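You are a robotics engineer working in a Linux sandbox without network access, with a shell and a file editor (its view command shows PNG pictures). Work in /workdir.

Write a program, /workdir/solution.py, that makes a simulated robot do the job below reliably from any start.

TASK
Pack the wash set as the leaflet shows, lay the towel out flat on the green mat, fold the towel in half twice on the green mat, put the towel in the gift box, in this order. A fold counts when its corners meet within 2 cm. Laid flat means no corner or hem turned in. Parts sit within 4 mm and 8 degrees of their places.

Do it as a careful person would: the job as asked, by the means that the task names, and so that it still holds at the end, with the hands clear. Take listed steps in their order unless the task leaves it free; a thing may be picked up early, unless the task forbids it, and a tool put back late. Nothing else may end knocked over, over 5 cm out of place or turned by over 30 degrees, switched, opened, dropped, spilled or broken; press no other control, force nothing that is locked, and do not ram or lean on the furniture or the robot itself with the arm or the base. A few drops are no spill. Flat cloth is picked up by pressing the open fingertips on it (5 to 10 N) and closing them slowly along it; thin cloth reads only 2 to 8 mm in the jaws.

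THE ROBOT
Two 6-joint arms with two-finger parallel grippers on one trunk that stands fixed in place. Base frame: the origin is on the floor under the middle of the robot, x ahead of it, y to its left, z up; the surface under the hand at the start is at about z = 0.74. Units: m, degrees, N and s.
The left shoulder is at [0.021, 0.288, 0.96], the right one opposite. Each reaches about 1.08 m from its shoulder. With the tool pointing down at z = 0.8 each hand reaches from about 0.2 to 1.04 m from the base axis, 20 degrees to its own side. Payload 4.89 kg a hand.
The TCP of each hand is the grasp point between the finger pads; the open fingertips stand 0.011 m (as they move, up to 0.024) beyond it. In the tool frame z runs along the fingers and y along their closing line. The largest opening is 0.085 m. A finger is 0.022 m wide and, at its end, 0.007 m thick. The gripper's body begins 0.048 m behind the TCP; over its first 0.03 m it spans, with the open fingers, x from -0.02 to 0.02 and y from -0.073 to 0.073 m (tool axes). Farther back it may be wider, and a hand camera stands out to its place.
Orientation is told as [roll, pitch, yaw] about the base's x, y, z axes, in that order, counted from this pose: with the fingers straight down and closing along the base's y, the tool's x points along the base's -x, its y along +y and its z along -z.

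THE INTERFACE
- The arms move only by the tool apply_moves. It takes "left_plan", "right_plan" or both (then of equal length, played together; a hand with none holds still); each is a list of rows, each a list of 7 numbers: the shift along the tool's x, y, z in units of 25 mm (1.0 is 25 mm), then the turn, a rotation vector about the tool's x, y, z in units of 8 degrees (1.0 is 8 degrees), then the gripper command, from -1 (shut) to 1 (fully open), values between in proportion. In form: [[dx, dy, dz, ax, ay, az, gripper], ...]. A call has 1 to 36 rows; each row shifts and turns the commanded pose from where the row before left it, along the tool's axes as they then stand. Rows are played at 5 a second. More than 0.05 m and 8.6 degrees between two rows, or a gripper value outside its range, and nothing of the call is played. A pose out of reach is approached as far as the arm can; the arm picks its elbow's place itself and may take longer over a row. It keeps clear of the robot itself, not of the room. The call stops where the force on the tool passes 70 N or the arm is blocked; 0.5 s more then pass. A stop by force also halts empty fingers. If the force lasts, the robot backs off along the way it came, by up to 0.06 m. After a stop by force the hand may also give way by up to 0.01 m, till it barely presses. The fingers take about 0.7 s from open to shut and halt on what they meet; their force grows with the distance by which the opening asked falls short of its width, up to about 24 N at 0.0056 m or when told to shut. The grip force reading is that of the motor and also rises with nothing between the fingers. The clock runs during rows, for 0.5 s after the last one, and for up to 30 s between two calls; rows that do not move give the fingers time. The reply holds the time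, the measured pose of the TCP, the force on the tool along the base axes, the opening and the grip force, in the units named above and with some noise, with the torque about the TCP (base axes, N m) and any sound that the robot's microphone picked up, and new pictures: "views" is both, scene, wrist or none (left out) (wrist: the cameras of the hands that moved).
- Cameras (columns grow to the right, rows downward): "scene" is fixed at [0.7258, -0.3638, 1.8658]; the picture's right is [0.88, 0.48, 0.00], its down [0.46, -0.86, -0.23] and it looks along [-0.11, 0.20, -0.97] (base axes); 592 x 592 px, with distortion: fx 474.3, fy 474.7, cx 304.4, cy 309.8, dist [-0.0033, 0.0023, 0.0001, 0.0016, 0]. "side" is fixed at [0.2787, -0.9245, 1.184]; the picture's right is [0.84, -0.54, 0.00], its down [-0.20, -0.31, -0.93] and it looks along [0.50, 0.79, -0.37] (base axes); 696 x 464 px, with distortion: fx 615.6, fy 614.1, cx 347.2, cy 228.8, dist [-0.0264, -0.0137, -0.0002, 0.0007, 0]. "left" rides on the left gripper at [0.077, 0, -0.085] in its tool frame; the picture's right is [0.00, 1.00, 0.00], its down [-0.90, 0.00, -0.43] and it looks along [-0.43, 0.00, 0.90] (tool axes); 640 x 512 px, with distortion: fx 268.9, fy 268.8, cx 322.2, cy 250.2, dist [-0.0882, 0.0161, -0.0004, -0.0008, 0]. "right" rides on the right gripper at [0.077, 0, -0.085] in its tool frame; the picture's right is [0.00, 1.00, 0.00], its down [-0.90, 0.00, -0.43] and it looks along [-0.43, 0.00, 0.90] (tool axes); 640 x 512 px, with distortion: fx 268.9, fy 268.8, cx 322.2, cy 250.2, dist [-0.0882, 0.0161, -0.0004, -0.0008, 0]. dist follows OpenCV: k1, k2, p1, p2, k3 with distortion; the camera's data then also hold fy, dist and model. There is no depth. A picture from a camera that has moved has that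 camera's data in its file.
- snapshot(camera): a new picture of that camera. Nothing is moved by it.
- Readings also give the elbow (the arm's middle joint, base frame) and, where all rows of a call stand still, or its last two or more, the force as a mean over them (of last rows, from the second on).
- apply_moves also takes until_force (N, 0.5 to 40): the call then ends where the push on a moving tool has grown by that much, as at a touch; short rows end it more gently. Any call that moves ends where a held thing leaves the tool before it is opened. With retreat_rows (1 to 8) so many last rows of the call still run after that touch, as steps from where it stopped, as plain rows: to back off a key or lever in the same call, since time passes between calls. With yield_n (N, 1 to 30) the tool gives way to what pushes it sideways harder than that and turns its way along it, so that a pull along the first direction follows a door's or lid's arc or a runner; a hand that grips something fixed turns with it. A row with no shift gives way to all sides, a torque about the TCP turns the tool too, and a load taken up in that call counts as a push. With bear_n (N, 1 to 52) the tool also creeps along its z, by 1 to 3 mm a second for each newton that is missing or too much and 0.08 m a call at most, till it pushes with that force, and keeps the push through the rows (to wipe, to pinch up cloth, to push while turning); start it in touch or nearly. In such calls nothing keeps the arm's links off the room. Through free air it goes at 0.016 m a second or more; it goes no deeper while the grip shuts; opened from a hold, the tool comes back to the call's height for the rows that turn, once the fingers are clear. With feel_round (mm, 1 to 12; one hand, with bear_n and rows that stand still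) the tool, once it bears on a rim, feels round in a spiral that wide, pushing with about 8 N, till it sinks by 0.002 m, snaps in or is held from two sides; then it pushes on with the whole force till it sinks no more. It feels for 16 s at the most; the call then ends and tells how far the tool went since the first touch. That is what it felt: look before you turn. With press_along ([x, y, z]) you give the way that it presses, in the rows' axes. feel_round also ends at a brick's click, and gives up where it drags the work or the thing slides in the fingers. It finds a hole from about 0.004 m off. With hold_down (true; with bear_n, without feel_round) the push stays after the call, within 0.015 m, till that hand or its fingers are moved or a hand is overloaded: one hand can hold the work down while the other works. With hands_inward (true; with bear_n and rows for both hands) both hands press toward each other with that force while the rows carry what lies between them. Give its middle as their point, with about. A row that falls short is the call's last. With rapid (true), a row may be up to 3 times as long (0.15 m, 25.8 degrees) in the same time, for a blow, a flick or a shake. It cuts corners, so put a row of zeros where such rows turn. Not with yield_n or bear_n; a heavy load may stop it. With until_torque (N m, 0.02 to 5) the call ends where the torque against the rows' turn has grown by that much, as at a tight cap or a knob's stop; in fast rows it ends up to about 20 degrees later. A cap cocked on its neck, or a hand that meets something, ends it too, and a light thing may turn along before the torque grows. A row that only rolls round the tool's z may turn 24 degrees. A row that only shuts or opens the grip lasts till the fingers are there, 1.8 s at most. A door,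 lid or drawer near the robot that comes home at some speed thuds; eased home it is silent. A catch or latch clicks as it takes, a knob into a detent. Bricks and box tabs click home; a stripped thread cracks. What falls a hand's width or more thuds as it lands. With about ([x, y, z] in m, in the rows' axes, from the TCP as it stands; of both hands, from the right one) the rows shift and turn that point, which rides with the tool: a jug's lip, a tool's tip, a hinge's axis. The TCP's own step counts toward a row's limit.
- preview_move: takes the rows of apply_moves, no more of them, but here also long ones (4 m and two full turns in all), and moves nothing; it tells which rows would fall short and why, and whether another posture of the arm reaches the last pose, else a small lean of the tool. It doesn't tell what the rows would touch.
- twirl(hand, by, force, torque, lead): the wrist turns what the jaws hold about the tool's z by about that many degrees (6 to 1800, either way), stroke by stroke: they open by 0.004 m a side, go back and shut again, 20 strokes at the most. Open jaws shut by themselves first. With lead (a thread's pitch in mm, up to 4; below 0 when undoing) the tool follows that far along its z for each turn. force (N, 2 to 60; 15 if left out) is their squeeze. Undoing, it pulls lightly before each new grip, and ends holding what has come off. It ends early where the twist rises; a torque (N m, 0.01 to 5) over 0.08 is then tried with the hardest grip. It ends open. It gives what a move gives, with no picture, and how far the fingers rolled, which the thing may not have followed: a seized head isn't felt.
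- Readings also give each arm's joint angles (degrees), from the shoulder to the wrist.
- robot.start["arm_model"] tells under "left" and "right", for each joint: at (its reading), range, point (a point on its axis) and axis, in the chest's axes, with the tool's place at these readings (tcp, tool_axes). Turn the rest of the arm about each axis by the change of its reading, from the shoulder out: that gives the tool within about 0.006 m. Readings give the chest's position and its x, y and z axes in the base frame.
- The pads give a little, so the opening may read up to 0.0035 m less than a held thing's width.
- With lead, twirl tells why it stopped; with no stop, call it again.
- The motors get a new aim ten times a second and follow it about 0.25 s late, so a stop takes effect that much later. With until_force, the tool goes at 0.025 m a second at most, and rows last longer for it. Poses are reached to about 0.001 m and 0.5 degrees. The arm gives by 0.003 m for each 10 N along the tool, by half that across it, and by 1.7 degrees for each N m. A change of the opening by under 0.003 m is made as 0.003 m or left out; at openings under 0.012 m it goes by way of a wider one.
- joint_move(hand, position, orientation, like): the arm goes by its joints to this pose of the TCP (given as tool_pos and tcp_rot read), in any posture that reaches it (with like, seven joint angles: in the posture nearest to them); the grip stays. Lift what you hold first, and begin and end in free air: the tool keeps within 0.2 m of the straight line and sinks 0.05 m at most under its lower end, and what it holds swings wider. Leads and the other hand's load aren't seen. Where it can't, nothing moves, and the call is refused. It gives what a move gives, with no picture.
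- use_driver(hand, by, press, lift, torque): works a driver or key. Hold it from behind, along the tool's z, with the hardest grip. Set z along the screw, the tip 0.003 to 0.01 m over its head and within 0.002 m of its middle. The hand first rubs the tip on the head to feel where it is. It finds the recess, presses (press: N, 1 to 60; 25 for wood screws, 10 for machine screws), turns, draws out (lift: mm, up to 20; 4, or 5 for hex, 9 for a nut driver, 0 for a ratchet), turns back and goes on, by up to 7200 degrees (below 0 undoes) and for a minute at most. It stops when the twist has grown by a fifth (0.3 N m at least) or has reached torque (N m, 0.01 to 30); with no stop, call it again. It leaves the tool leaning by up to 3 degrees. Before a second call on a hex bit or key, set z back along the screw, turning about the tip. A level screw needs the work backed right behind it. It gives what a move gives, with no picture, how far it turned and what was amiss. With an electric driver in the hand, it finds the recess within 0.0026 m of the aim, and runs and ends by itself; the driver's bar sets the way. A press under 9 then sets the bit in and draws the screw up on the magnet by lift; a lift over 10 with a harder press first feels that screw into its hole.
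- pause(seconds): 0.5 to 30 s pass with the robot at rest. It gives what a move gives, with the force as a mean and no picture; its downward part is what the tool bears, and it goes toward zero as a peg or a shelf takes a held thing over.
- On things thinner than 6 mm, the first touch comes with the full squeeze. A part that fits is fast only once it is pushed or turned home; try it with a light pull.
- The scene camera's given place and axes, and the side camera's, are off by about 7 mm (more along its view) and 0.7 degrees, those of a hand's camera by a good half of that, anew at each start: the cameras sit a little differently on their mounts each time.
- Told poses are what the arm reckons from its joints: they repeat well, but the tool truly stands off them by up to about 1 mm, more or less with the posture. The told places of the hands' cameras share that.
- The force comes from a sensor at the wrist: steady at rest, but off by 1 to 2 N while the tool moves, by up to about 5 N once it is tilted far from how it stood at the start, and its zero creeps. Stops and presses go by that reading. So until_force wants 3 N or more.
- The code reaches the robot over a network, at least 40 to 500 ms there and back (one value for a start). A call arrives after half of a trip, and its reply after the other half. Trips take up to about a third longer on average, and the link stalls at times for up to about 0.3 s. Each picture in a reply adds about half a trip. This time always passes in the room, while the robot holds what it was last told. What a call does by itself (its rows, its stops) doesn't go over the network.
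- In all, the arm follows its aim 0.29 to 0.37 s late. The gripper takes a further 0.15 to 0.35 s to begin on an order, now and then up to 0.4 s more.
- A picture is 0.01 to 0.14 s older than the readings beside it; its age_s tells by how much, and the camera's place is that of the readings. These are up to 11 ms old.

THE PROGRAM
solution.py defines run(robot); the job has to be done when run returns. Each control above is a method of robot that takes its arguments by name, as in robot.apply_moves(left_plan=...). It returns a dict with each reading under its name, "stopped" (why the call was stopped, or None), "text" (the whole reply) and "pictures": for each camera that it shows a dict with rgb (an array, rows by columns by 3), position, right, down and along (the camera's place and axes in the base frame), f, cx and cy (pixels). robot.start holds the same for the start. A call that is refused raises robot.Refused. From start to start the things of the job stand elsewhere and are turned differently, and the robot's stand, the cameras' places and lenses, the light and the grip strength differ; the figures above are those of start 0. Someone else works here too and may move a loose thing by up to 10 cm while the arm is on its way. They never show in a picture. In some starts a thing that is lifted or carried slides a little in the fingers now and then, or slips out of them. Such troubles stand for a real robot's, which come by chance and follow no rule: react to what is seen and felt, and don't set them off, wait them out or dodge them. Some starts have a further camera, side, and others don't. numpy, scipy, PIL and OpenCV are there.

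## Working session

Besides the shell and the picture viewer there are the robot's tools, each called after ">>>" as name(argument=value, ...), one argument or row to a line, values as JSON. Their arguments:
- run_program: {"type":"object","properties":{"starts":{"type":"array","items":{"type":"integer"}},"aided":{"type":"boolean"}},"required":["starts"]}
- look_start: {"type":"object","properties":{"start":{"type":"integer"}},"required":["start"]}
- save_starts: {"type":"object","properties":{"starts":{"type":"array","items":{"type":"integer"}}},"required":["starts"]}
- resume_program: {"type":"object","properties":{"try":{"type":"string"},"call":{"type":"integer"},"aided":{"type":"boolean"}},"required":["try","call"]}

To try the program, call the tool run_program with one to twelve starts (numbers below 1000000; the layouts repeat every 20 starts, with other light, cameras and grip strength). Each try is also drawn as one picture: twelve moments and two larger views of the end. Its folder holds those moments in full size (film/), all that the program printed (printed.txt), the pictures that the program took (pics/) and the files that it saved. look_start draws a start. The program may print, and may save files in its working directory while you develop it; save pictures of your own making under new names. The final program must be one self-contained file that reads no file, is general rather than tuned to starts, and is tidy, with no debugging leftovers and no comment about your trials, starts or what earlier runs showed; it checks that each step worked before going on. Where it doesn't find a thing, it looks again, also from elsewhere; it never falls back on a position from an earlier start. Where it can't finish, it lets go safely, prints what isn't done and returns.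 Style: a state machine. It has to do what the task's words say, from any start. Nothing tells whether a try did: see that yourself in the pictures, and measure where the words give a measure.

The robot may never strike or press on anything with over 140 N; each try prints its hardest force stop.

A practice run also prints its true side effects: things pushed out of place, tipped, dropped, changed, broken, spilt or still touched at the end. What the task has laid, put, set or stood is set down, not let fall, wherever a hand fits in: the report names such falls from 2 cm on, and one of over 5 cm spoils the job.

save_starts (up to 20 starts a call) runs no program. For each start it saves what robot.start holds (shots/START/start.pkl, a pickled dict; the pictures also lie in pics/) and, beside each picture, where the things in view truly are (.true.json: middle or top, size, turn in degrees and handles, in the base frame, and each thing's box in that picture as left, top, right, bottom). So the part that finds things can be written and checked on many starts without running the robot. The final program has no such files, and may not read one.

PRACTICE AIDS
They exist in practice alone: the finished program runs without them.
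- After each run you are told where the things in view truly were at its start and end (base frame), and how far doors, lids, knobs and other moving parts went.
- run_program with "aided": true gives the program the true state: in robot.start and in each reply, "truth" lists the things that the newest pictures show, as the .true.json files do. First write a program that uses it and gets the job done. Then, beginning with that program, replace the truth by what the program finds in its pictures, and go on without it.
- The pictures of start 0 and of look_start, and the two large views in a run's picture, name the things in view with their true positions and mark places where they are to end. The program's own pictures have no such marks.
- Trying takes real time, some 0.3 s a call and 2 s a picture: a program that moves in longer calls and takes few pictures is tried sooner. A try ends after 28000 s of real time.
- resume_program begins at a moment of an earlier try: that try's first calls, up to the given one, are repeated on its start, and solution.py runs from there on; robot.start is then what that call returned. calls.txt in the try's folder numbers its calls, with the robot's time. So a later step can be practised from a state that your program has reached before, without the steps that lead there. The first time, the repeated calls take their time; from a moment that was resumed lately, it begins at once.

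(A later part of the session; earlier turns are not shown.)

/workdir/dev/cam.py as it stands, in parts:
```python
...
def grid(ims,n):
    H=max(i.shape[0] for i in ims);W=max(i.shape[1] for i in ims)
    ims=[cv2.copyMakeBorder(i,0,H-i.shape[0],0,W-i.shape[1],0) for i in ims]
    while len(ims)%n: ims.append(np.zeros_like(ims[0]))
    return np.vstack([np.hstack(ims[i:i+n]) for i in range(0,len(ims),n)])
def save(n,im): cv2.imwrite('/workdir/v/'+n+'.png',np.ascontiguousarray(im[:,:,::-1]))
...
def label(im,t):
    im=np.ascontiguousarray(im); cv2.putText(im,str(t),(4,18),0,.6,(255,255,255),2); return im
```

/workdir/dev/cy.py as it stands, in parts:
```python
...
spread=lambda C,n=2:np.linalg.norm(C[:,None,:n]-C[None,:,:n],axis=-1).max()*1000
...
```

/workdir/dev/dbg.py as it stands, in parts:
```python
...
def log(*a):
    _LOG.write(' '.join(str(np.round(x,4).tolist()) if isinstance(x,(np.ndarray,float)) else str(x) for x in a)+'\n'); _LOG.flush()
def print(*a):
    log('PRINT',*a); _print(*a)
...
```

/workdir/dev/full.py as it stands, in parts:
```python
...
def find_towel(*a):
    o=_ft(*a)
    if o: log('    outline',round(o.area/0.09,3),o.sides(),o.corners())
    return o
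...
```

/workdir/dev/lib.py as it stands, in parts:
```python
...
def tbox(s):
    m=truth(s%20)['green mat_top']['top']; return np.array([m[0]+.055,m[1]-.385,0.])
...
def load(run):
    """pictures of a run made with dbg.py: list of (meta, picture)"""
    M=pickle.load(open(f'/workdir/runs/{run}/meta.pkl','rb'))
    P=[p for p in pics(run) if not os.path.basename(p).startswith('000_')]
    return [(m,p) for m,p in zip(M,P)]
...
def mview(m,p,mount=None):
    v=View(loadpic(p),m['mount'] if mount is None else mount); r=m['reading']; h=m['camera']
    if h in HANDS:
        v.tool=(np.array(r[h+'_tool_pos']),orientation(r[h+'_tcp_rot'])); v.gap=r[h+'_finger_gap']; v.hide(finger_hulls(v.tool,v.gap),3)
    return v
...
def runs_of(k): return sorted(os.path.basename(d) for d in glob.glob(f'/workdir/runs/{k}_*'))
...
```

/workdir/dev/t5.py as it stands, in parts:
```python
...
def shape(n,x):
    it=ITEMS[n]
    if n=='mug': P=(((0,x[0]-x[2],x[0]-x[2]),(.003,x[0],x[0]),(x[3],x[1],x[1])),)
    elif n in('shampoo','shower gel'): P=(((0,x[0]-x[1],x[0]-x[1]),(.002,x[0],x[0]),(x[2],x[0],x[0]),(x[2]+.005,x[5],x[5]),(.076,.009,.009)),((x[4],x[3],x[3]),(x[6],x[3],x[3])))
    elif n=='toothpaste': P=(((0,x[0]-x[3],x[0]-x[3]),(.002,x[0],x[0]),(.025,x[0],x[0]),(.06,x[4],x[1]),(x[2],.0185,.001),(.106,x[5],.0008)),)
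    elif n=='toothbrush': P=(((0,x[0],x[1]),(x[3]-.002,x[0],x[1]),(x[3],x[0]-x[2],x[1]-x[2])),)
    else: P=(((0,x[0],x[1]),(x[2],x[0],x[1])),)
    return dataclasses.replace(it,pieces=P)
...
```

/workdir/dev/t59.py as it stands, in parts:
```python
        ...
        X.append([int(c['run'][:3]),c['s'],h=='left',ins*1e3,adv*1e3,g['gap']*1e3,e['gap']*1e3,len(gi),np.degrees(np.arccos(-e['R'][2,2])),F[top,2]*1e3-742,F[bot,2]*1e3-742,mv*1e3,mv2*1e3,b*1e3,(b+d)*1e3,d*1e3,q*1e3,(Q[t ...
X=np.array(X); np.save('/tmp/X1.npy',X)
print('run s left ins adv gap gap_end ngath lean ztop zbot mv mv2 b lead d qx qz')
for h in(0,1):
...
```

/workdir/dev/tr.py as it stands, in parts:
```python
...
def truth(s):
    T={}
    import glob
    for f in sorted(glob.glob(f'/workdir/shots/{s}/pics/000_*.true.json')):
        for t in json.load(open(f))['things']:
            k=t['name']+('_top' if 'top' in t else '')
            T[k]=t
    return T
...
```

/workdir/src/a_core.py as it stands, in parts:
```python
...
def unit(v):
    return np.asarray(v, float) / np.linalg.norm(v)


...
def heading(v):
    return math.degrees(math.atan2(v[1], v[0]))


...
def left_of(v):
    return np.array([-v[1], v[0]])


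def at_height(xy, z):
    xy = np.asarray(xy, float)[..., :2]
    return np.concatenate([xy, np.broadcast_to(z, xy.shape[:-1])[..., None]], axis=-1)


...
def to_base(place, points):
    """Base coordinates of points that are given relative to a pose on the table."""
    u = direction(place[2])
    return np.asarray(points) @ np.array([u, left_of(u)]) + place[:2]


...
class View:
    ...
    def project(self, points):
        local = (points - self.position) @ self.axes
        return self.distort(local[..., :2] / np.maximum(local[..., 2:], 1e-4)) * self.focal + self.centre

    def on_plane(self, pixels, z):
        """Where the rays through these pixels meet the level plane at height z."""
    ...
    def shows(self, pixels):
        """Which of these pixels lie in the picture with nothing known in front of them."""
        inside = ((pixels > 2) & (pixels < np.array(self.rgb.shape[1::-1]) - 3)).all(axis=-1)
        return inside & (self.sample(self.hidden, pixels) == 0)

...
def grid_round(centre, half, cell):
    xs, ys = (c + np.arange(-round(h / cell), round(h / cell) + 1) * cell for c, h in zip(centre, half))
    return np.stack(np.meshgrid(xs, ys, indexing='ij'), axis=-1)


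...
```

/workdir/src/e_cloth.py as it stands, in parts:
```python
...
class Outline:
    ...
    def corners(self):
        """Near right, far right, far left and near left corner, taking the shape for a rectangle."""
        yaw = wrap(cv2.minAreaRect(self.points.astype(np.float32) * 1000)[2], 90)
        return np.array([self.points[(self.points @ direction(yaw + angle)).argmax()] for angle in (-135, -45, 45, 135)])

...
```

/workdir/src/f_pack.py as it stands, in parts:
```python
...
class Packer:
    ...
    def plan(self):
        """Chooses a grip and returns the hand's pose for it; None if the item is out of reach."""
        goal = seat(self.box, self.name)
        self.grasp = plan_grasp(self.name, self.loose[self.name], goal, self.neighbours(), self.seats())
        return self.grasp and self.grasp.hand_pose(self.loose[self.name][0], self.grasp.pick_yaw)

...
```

View /workdir/v/b.png

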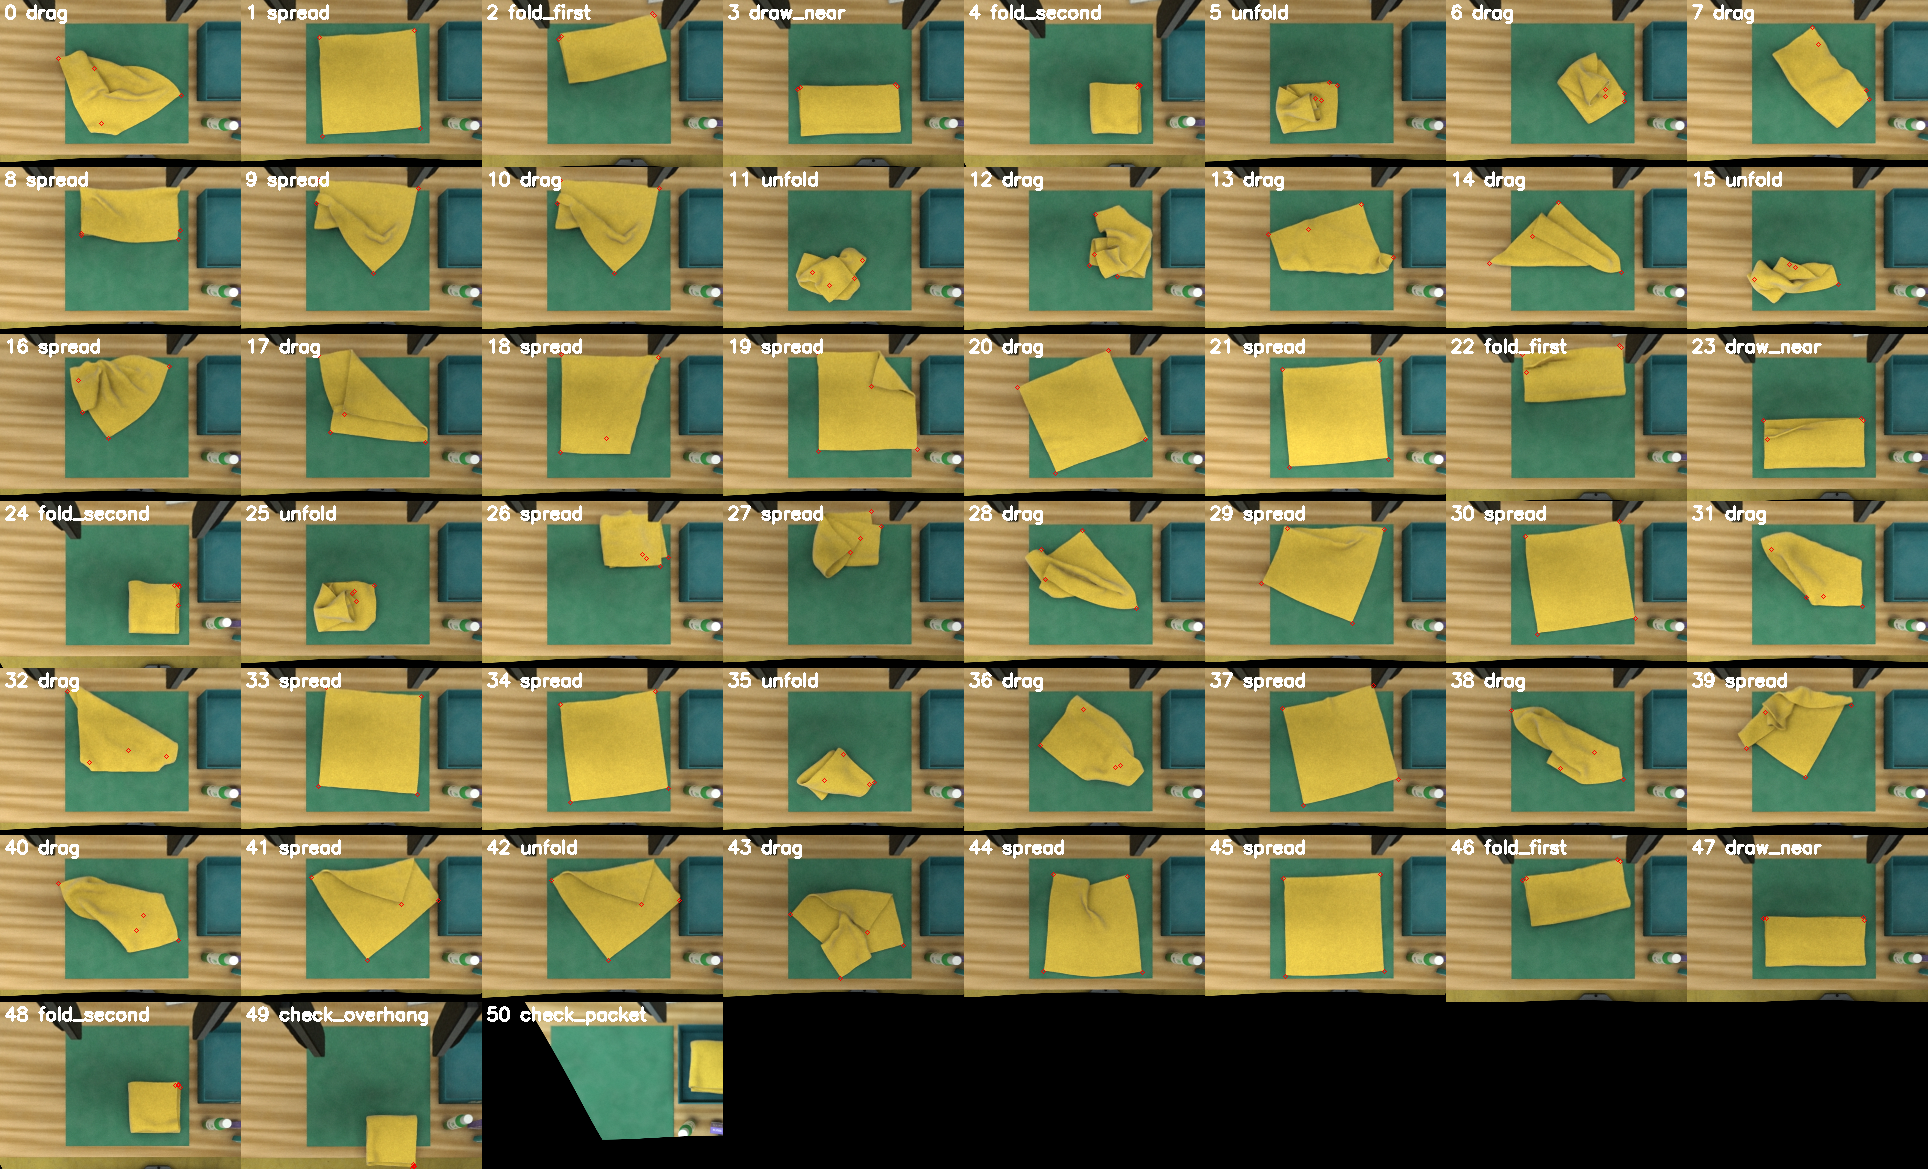

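View /workdir/v/a.png

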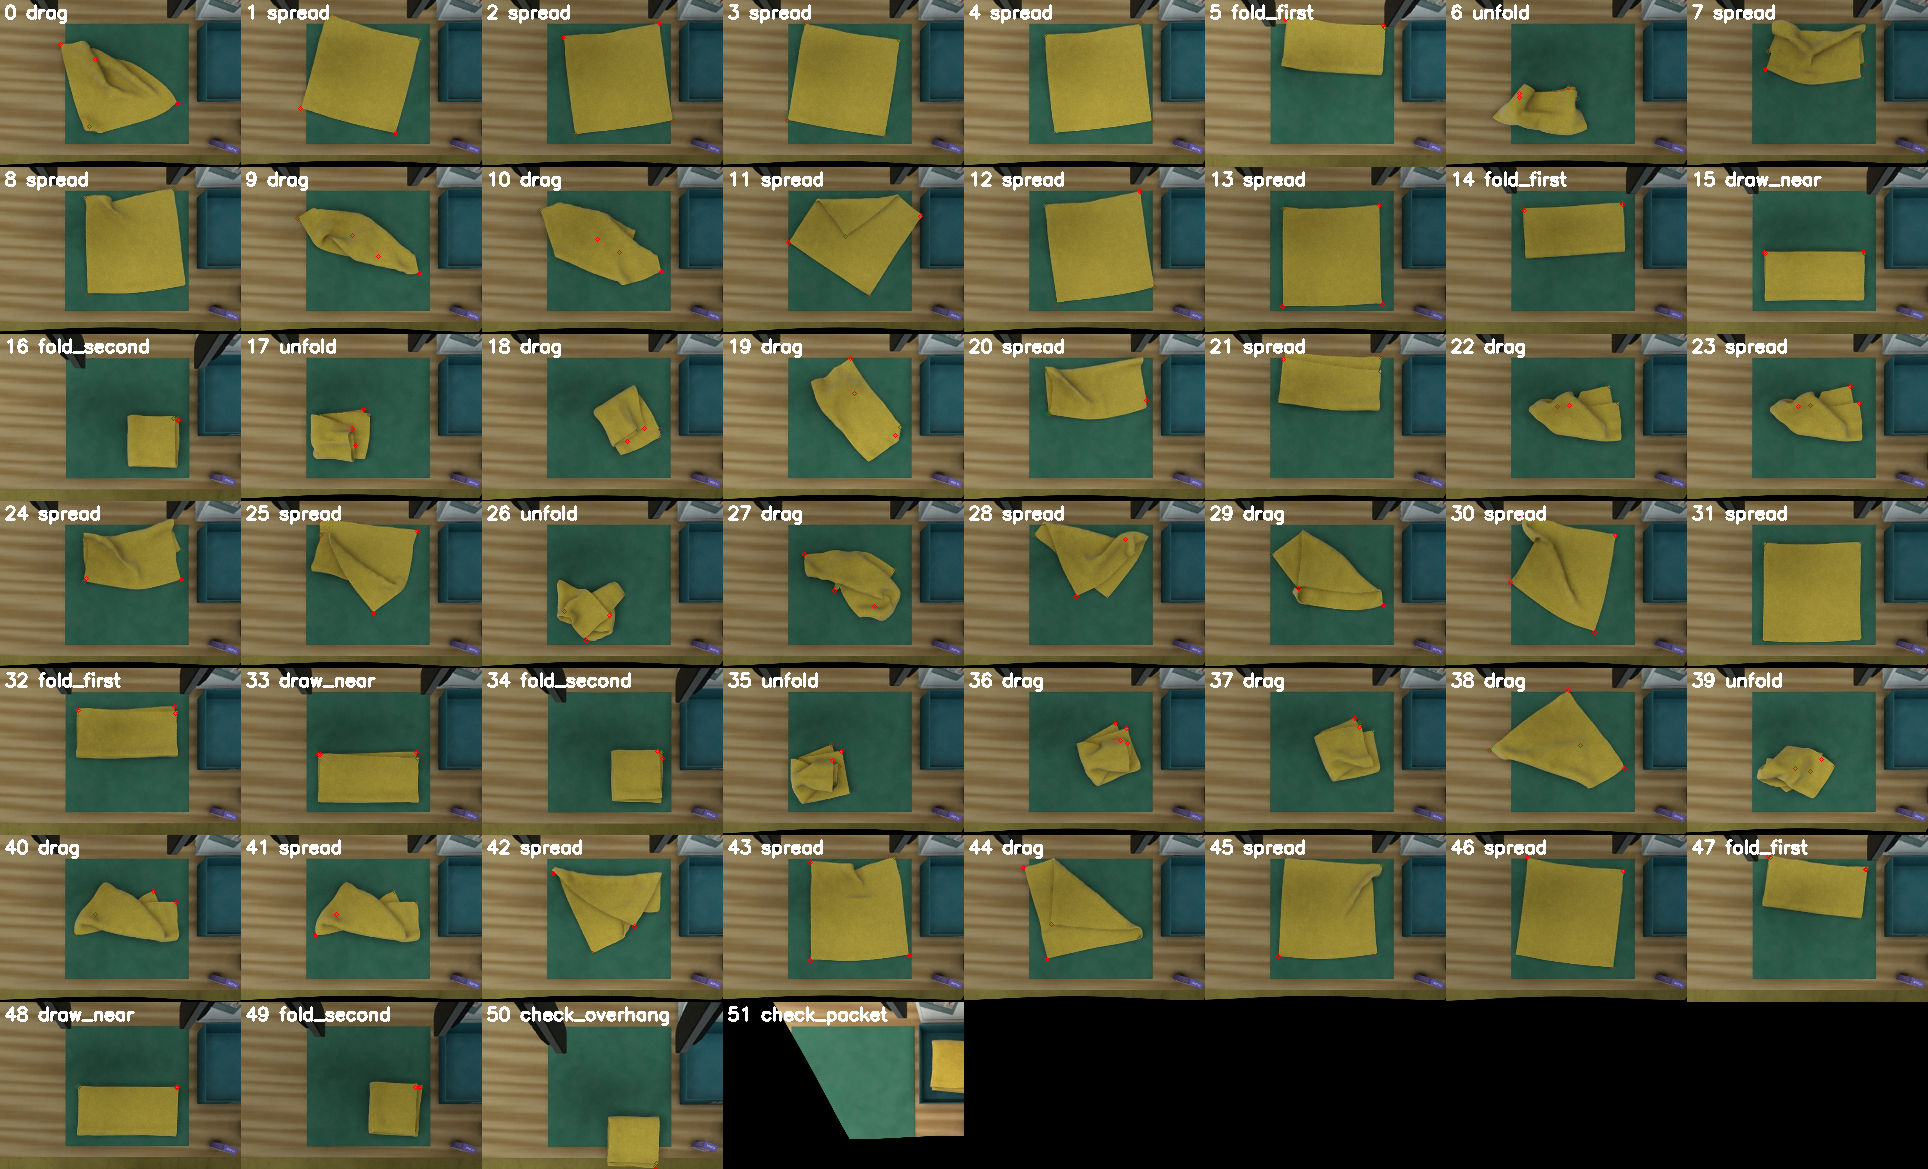

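```bash
cd /workdir; cp dev/g_towel_024.py src/g_towel.py; cd dev; cat > t60.py <<'EOF'
from cy import *
rows=[]
for r in runs_of('025'):
    for m,p in load(r):
        if not m['tag'].endswith(':corner'): continue
        v=mview(m,p); C=np.array(m['truth']['towel']['own_corners']); C=C[np.argsort(C[:,2])]; res=.0004; c=C[:,:2].max(0)*[1,0]+C[:,:2].min(0)*[0,1]+(-.03,.03)
        g=grid_round(c,(.045,.045),res)[::-1,::-1]; im=np.ascontiguousarray(v.plan(v.rgb,g,.76))
        for q,col in zip(C,((0,0,0),(0,0,255),(0,255,255),(255,0,0))):
            w=v.on_plane(v.project(q),.76); cv2.circle(im,tuple(int(round(x)) for x in ((c+.045-w)/res)[::-1]),2,col)
        rows.append(label(im,f"{r[-2:]} {spread(C):.0f}"))
save('a',grid(rows,8)); print(v.position,C)
EOF
python3 t60.py
```

```text
[0.83677931 0.0877944  0.94611804] [[0.877 0.063 0.745]
 [0.869 0.054 0.752]
 [0.871 0.059 0.757]
 [0.873 0.072 0.772]]
```

View /workdir/v/a.png

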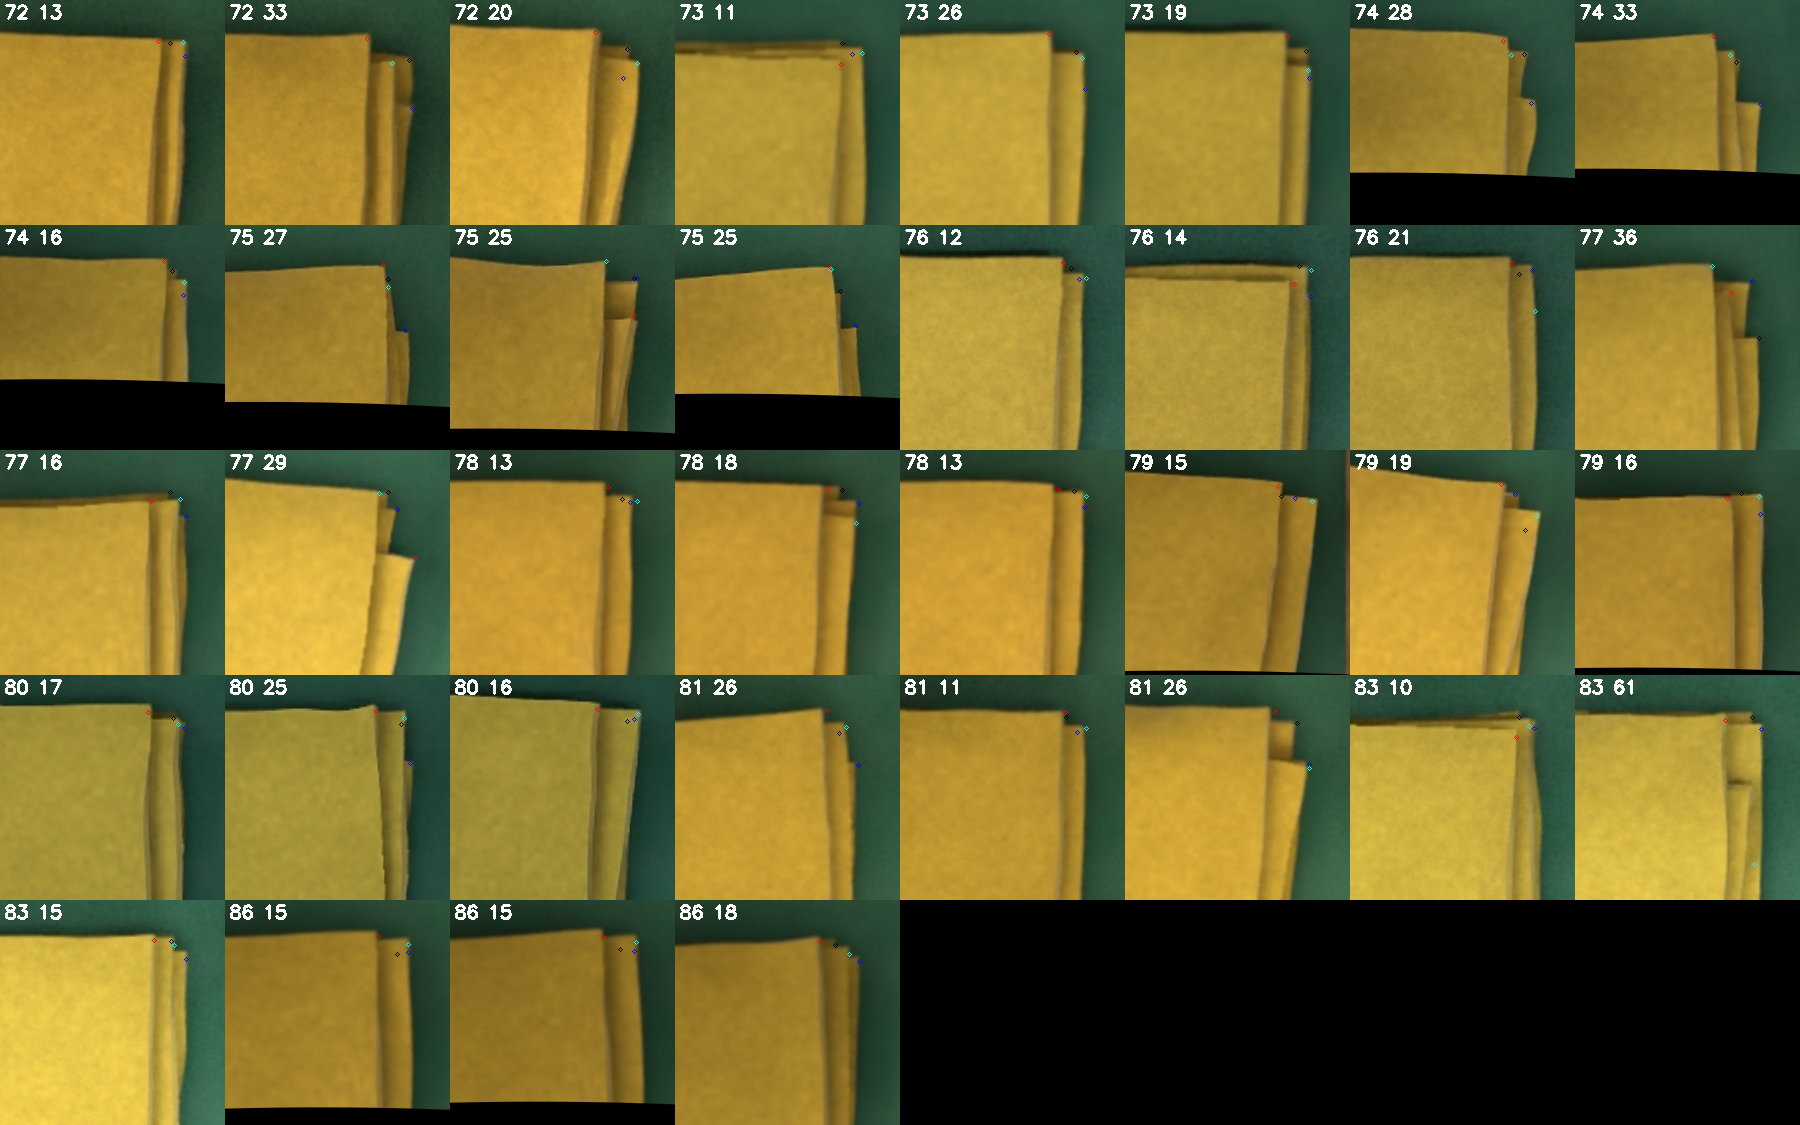

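```bash
cd /workdir/dev; cat > t61.py <<'EOF'
from cy import *
from scipy.ndimage import gaussian_filter, maximum_filter, uniform_filter1d, minimum_filter1d
def layer_corners(view,place,z,thr=float(os.environ.get('THR',.012)),leg=int(os.environ.get('LEG',9)),sig=float(os.environ.get('SIG',1.5))):
    """place: corner with x along one outward direction, y along the other"""
    local=grid_round((-.012,-.012),(.032,.032),.0005); grid=to_base(place,local)
    shade=np.log(view.plan(view.rgb[...,0].astype(np.float32),grid,z)+8)
    legs=[]
    for axis in(0,1):
        fall=-gaussian_filter(shade,sig,order=(1-axis,axis))
        ridge=fall*(fall>=maximum_filter1d(fall,3,axis))
        ridge=maximum_filter1d(ridge,3,axis)
        legs.append(np.roll(minimum_filter1d(ridge,leg,1-axis),leg//2+2,1-axis))
    merit=np.sqrt(np.maximum(legs[0],0)*np.maximum(legs[1],0))*(np.minimum(*legs)>thr)
    merit*=cv2.erode(view.shows(view.project(at_height(grid,z))).astype(np.uint8),np.ones((25,25)),borderValue=0)
    merit=gaussian_filter(merit,1)
    return grid[(merit>thr/2)&(merit>=maximum_filter(merit,7))]
if __name__=='__main__':
  f='/tmp/corner.pkl'
  if not os.path.exists(f):
    L=[]
    for r in runs_of('025'):
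        A=load(r); s=int(r.split('start')[1]); mat=np.array([*truth(s%20)['green mat_top']['top'][:2],0])
        for i,(m,p) in enumerate(A):
            if m['tag'].endswith(':corner'): L.append((r,m,p,find_towel(mview(*A[i-1]),mat,.763,tbox(s)).corners()))
    pickle.dump(L,open(f,'wb'))
  rows=[];E=[]
  for r,m,p,K in pickle.load(open(f,'rb')):
        v=mview(m,p); C=np.array(m['truth']['towel']['own_corners']); C=C[np.argsort(C[:,2])]; res=.0004; c=C[:,:2].max(0)*[1,0]+C[:,:2].min(0)*[0,1]+(-.03,.03)
        g=grid_round(c,(.045,.045),res)[::-1,::-1]; im=np.ascontiguousarray(v.plan(v.rgb,g,.76)); px=lambda w:tuple(int(round(x)) for x in ((c+.045-w)/res)[::-1])
        for q in C: cv2.circle(im,px(v.on_plane(v.project(q),.76)),2,(0,0,255))
        yaw=heading(unit(K[1]-K[2])+unit(K[0]-K[3])-left_of(unit(K[1]-K[0]))-left_of(unit(K[2]-K[3])))
        Q=layer_corners(v,np.array([*K[1],yaw]),.76)
        for q in Q: cv2.drawMarker(im,px(q),(255,0,0),cv2.MARKER_CROSS,9)
        e=spread(Q) if len(Q) else -1; E.append((spread(C),e))
        rows.append(label(im,f"{r[-2:]} {spread(C):.0f} est {e:.0f}"))
  save('a',grid(rows,8)); E=np.array(E); print(np.round(E[np.argsort(E[:,0])].T))
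EOF
python3 t61.py
```

```text
[[10. 11. 11. 12. 13. 13. 13. 14. 15. 15. 15. 15. 16. 16. 16. 16. 17. 18.
  18. 19. 19. 20. 21. 25. 25. 25. 26. 26. 26. 27. 28. 29. 33. 33. 36. 61.]
 [ 9. 10. 11. 11. 10. 12. 13. 10. 14. 13. 15. 15.  0. 12. 13. 17.  0. 19.
  19. 18. 17. 20. 10. 27. 26. 26. 16. 10. 26. 28. 28. 11. 33. 34. 34. 31.]]
```

View /workdir/v/a.png

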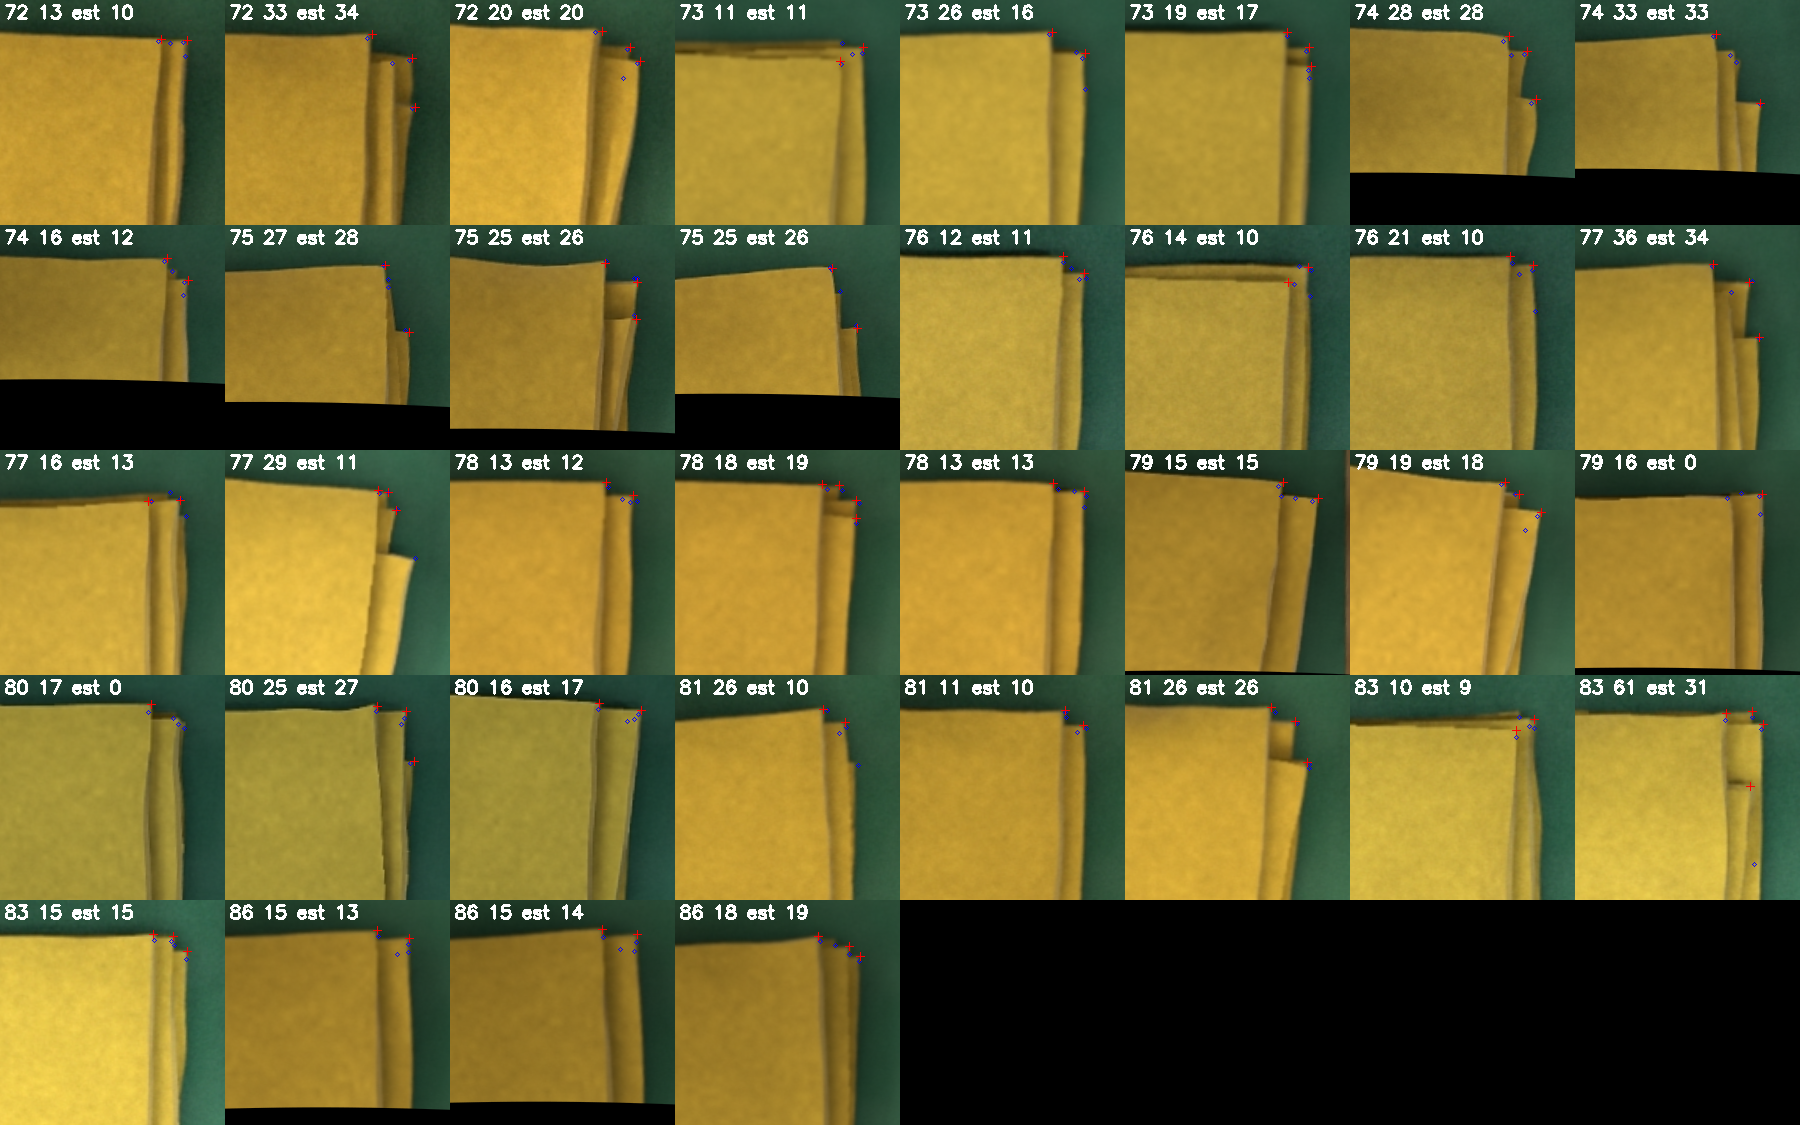

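```bash
cd /workdir/dev; cat > t62.py <<'EOF'
import numpy as np
X=np.load('/tmp/X1.npy')
# run s left ins adv gap gap_end ngath lean ztop zbot mv mv2 b lead d qx qz
N='run s left ins adv gap gap_end ngath lean ztop zbot mv mv2 b lead d qx qz'.split()
def reg(Y,t,*cols):
    A=np.c_[np.ones(len(Y)),Y[:,[N.index(c) for c in cols]]]; y=Y[:,N.index(t)]; w=np.linalg.lstsq(A,y,rcond=None)[0]
    print(t,cols,w.round(2),'res %.2f'%np.sqrt(((A@w-y)**2).sum()/(len(y)-A.shape[1])))
Y=X[X[:,4]<5]; print(len(Y))
for a in(('d','left'),('d','left','gap_end'),('lead','left'),('lead','left','gap_end'),('lead','left','gap_end','mv'),('lead','left','gap_end','mv','ins'),('lead','left','gap_end','gap','mv','ins','zbot','ztop','lean'),('d','left','gap_end','b'),('d','left','gap_end','b','mv'),('d','left','gap_end','b','mv','ins')): reg(Y,*a)
EOF
python3 t62.py
```

```text
44
d ('left',) [0.3  1.47] res 5.31
d ('left', 'gap_end') [-0.01  1.49  0.06] res 5.38
lead ('left',) [40.96 -4.51] res 6.37
lead ('left', 'gap_end') [17.99 -3.32  4.18] res 4.66
lead ('left', 'gap_end', 'mv') [19.33 -0.4   4.11  0.33] res 4.45
lead ('left', 'gap_end', 'mv', 'ins') [ 4.21 -1.61  4.06  0.31  0.85] res 4.27
lead ('left', 'gap_end', 'gap', 'mv', 'ins', 'zbot', 'ztop', 'lean') [-12.03  -1.48   4.28  -1.55   0.2    1.92  -0.07   0.84   0.05] res 3.70
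d ('left', 'gap_end', 'b') [11.95 -1.71  2.8  -0.66] res 4.44
d ('left', 'gap_end', 'b', 'mv') [15.11 -0.97  3.34 -0.8   0.16] res 4.48
d ('left', 'gap_end', 'b', 'mv', 'ins') [-4.95 -2.73  2.7  -0.66  0.02  0.95] res 4.25
```

```bash
cd /workdir; ls; ls src dev; wc -l src/*
```

```text
__pycache__
dev
pics
runs
shots
solution.py
src
start0
v
dev:
base0.py
cam.py
crop.py
cy.py
cyc.py
dbg.py
ds.py
e1.py
e2.py
e3.py
e4.py
e5.py
e6.py
e7.py
f_pack_020.py
full.py
g_towel_014.py
g_towel_016.py
g_towel_018.py
g_towel_024.py
ik.py
lib.py
mb.py
meas.py
mk.py
mock.py
mont.py
moved.py
n3.py
p1.py
p2.py
rs.py
seq.py
t1.py
t10.py
t11.py
t12.py
t13.py
t14.py
t15.py
t16.py
t17.py
t18.py
t19.py
t2.py
t20.py
t21.py
t22.py
t23.py
t24.py
t25.py
t26.py
t27.py
t28.py
t29.py
t3.py
t30.py
t31.py
t32.py
t33.py
t34.py
t35.py
t36.py
t37.py
t38.py
t39.py
t4.py
t40.py
t41.py
t42.py
t43.py
t44.py
t45.py
t46.py
t47.py
t48.py
t49.py
t5.py
t50.py
t51.py
t52.py
t53.py
t54.py
t55.py
t56.py
t57.py
t58.py
t59.py
t6.py
t60.py
t61.py
t62.py
t7.py
t8.py
t9.py
tl.py
top.py
tow.py
tr.py
v1.py
v2.py
v3.py
v4.py
v5.py
v6.py
v7.py
w1.py
wall.py
ws.py
wt.py

src:
a_core.py
b_marks.py
c_items.py
d_see.py
e_cloth.py
f_pack.py
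g_towel.py
  293 src/a_core.py
  132 src/b_marks.py
  169 src/c_items.py
  188 src/d_see.py
  116 src/e_cloth.py
  382 src/f_pack.py
  476 src/g_towel.py
 1756 total
```

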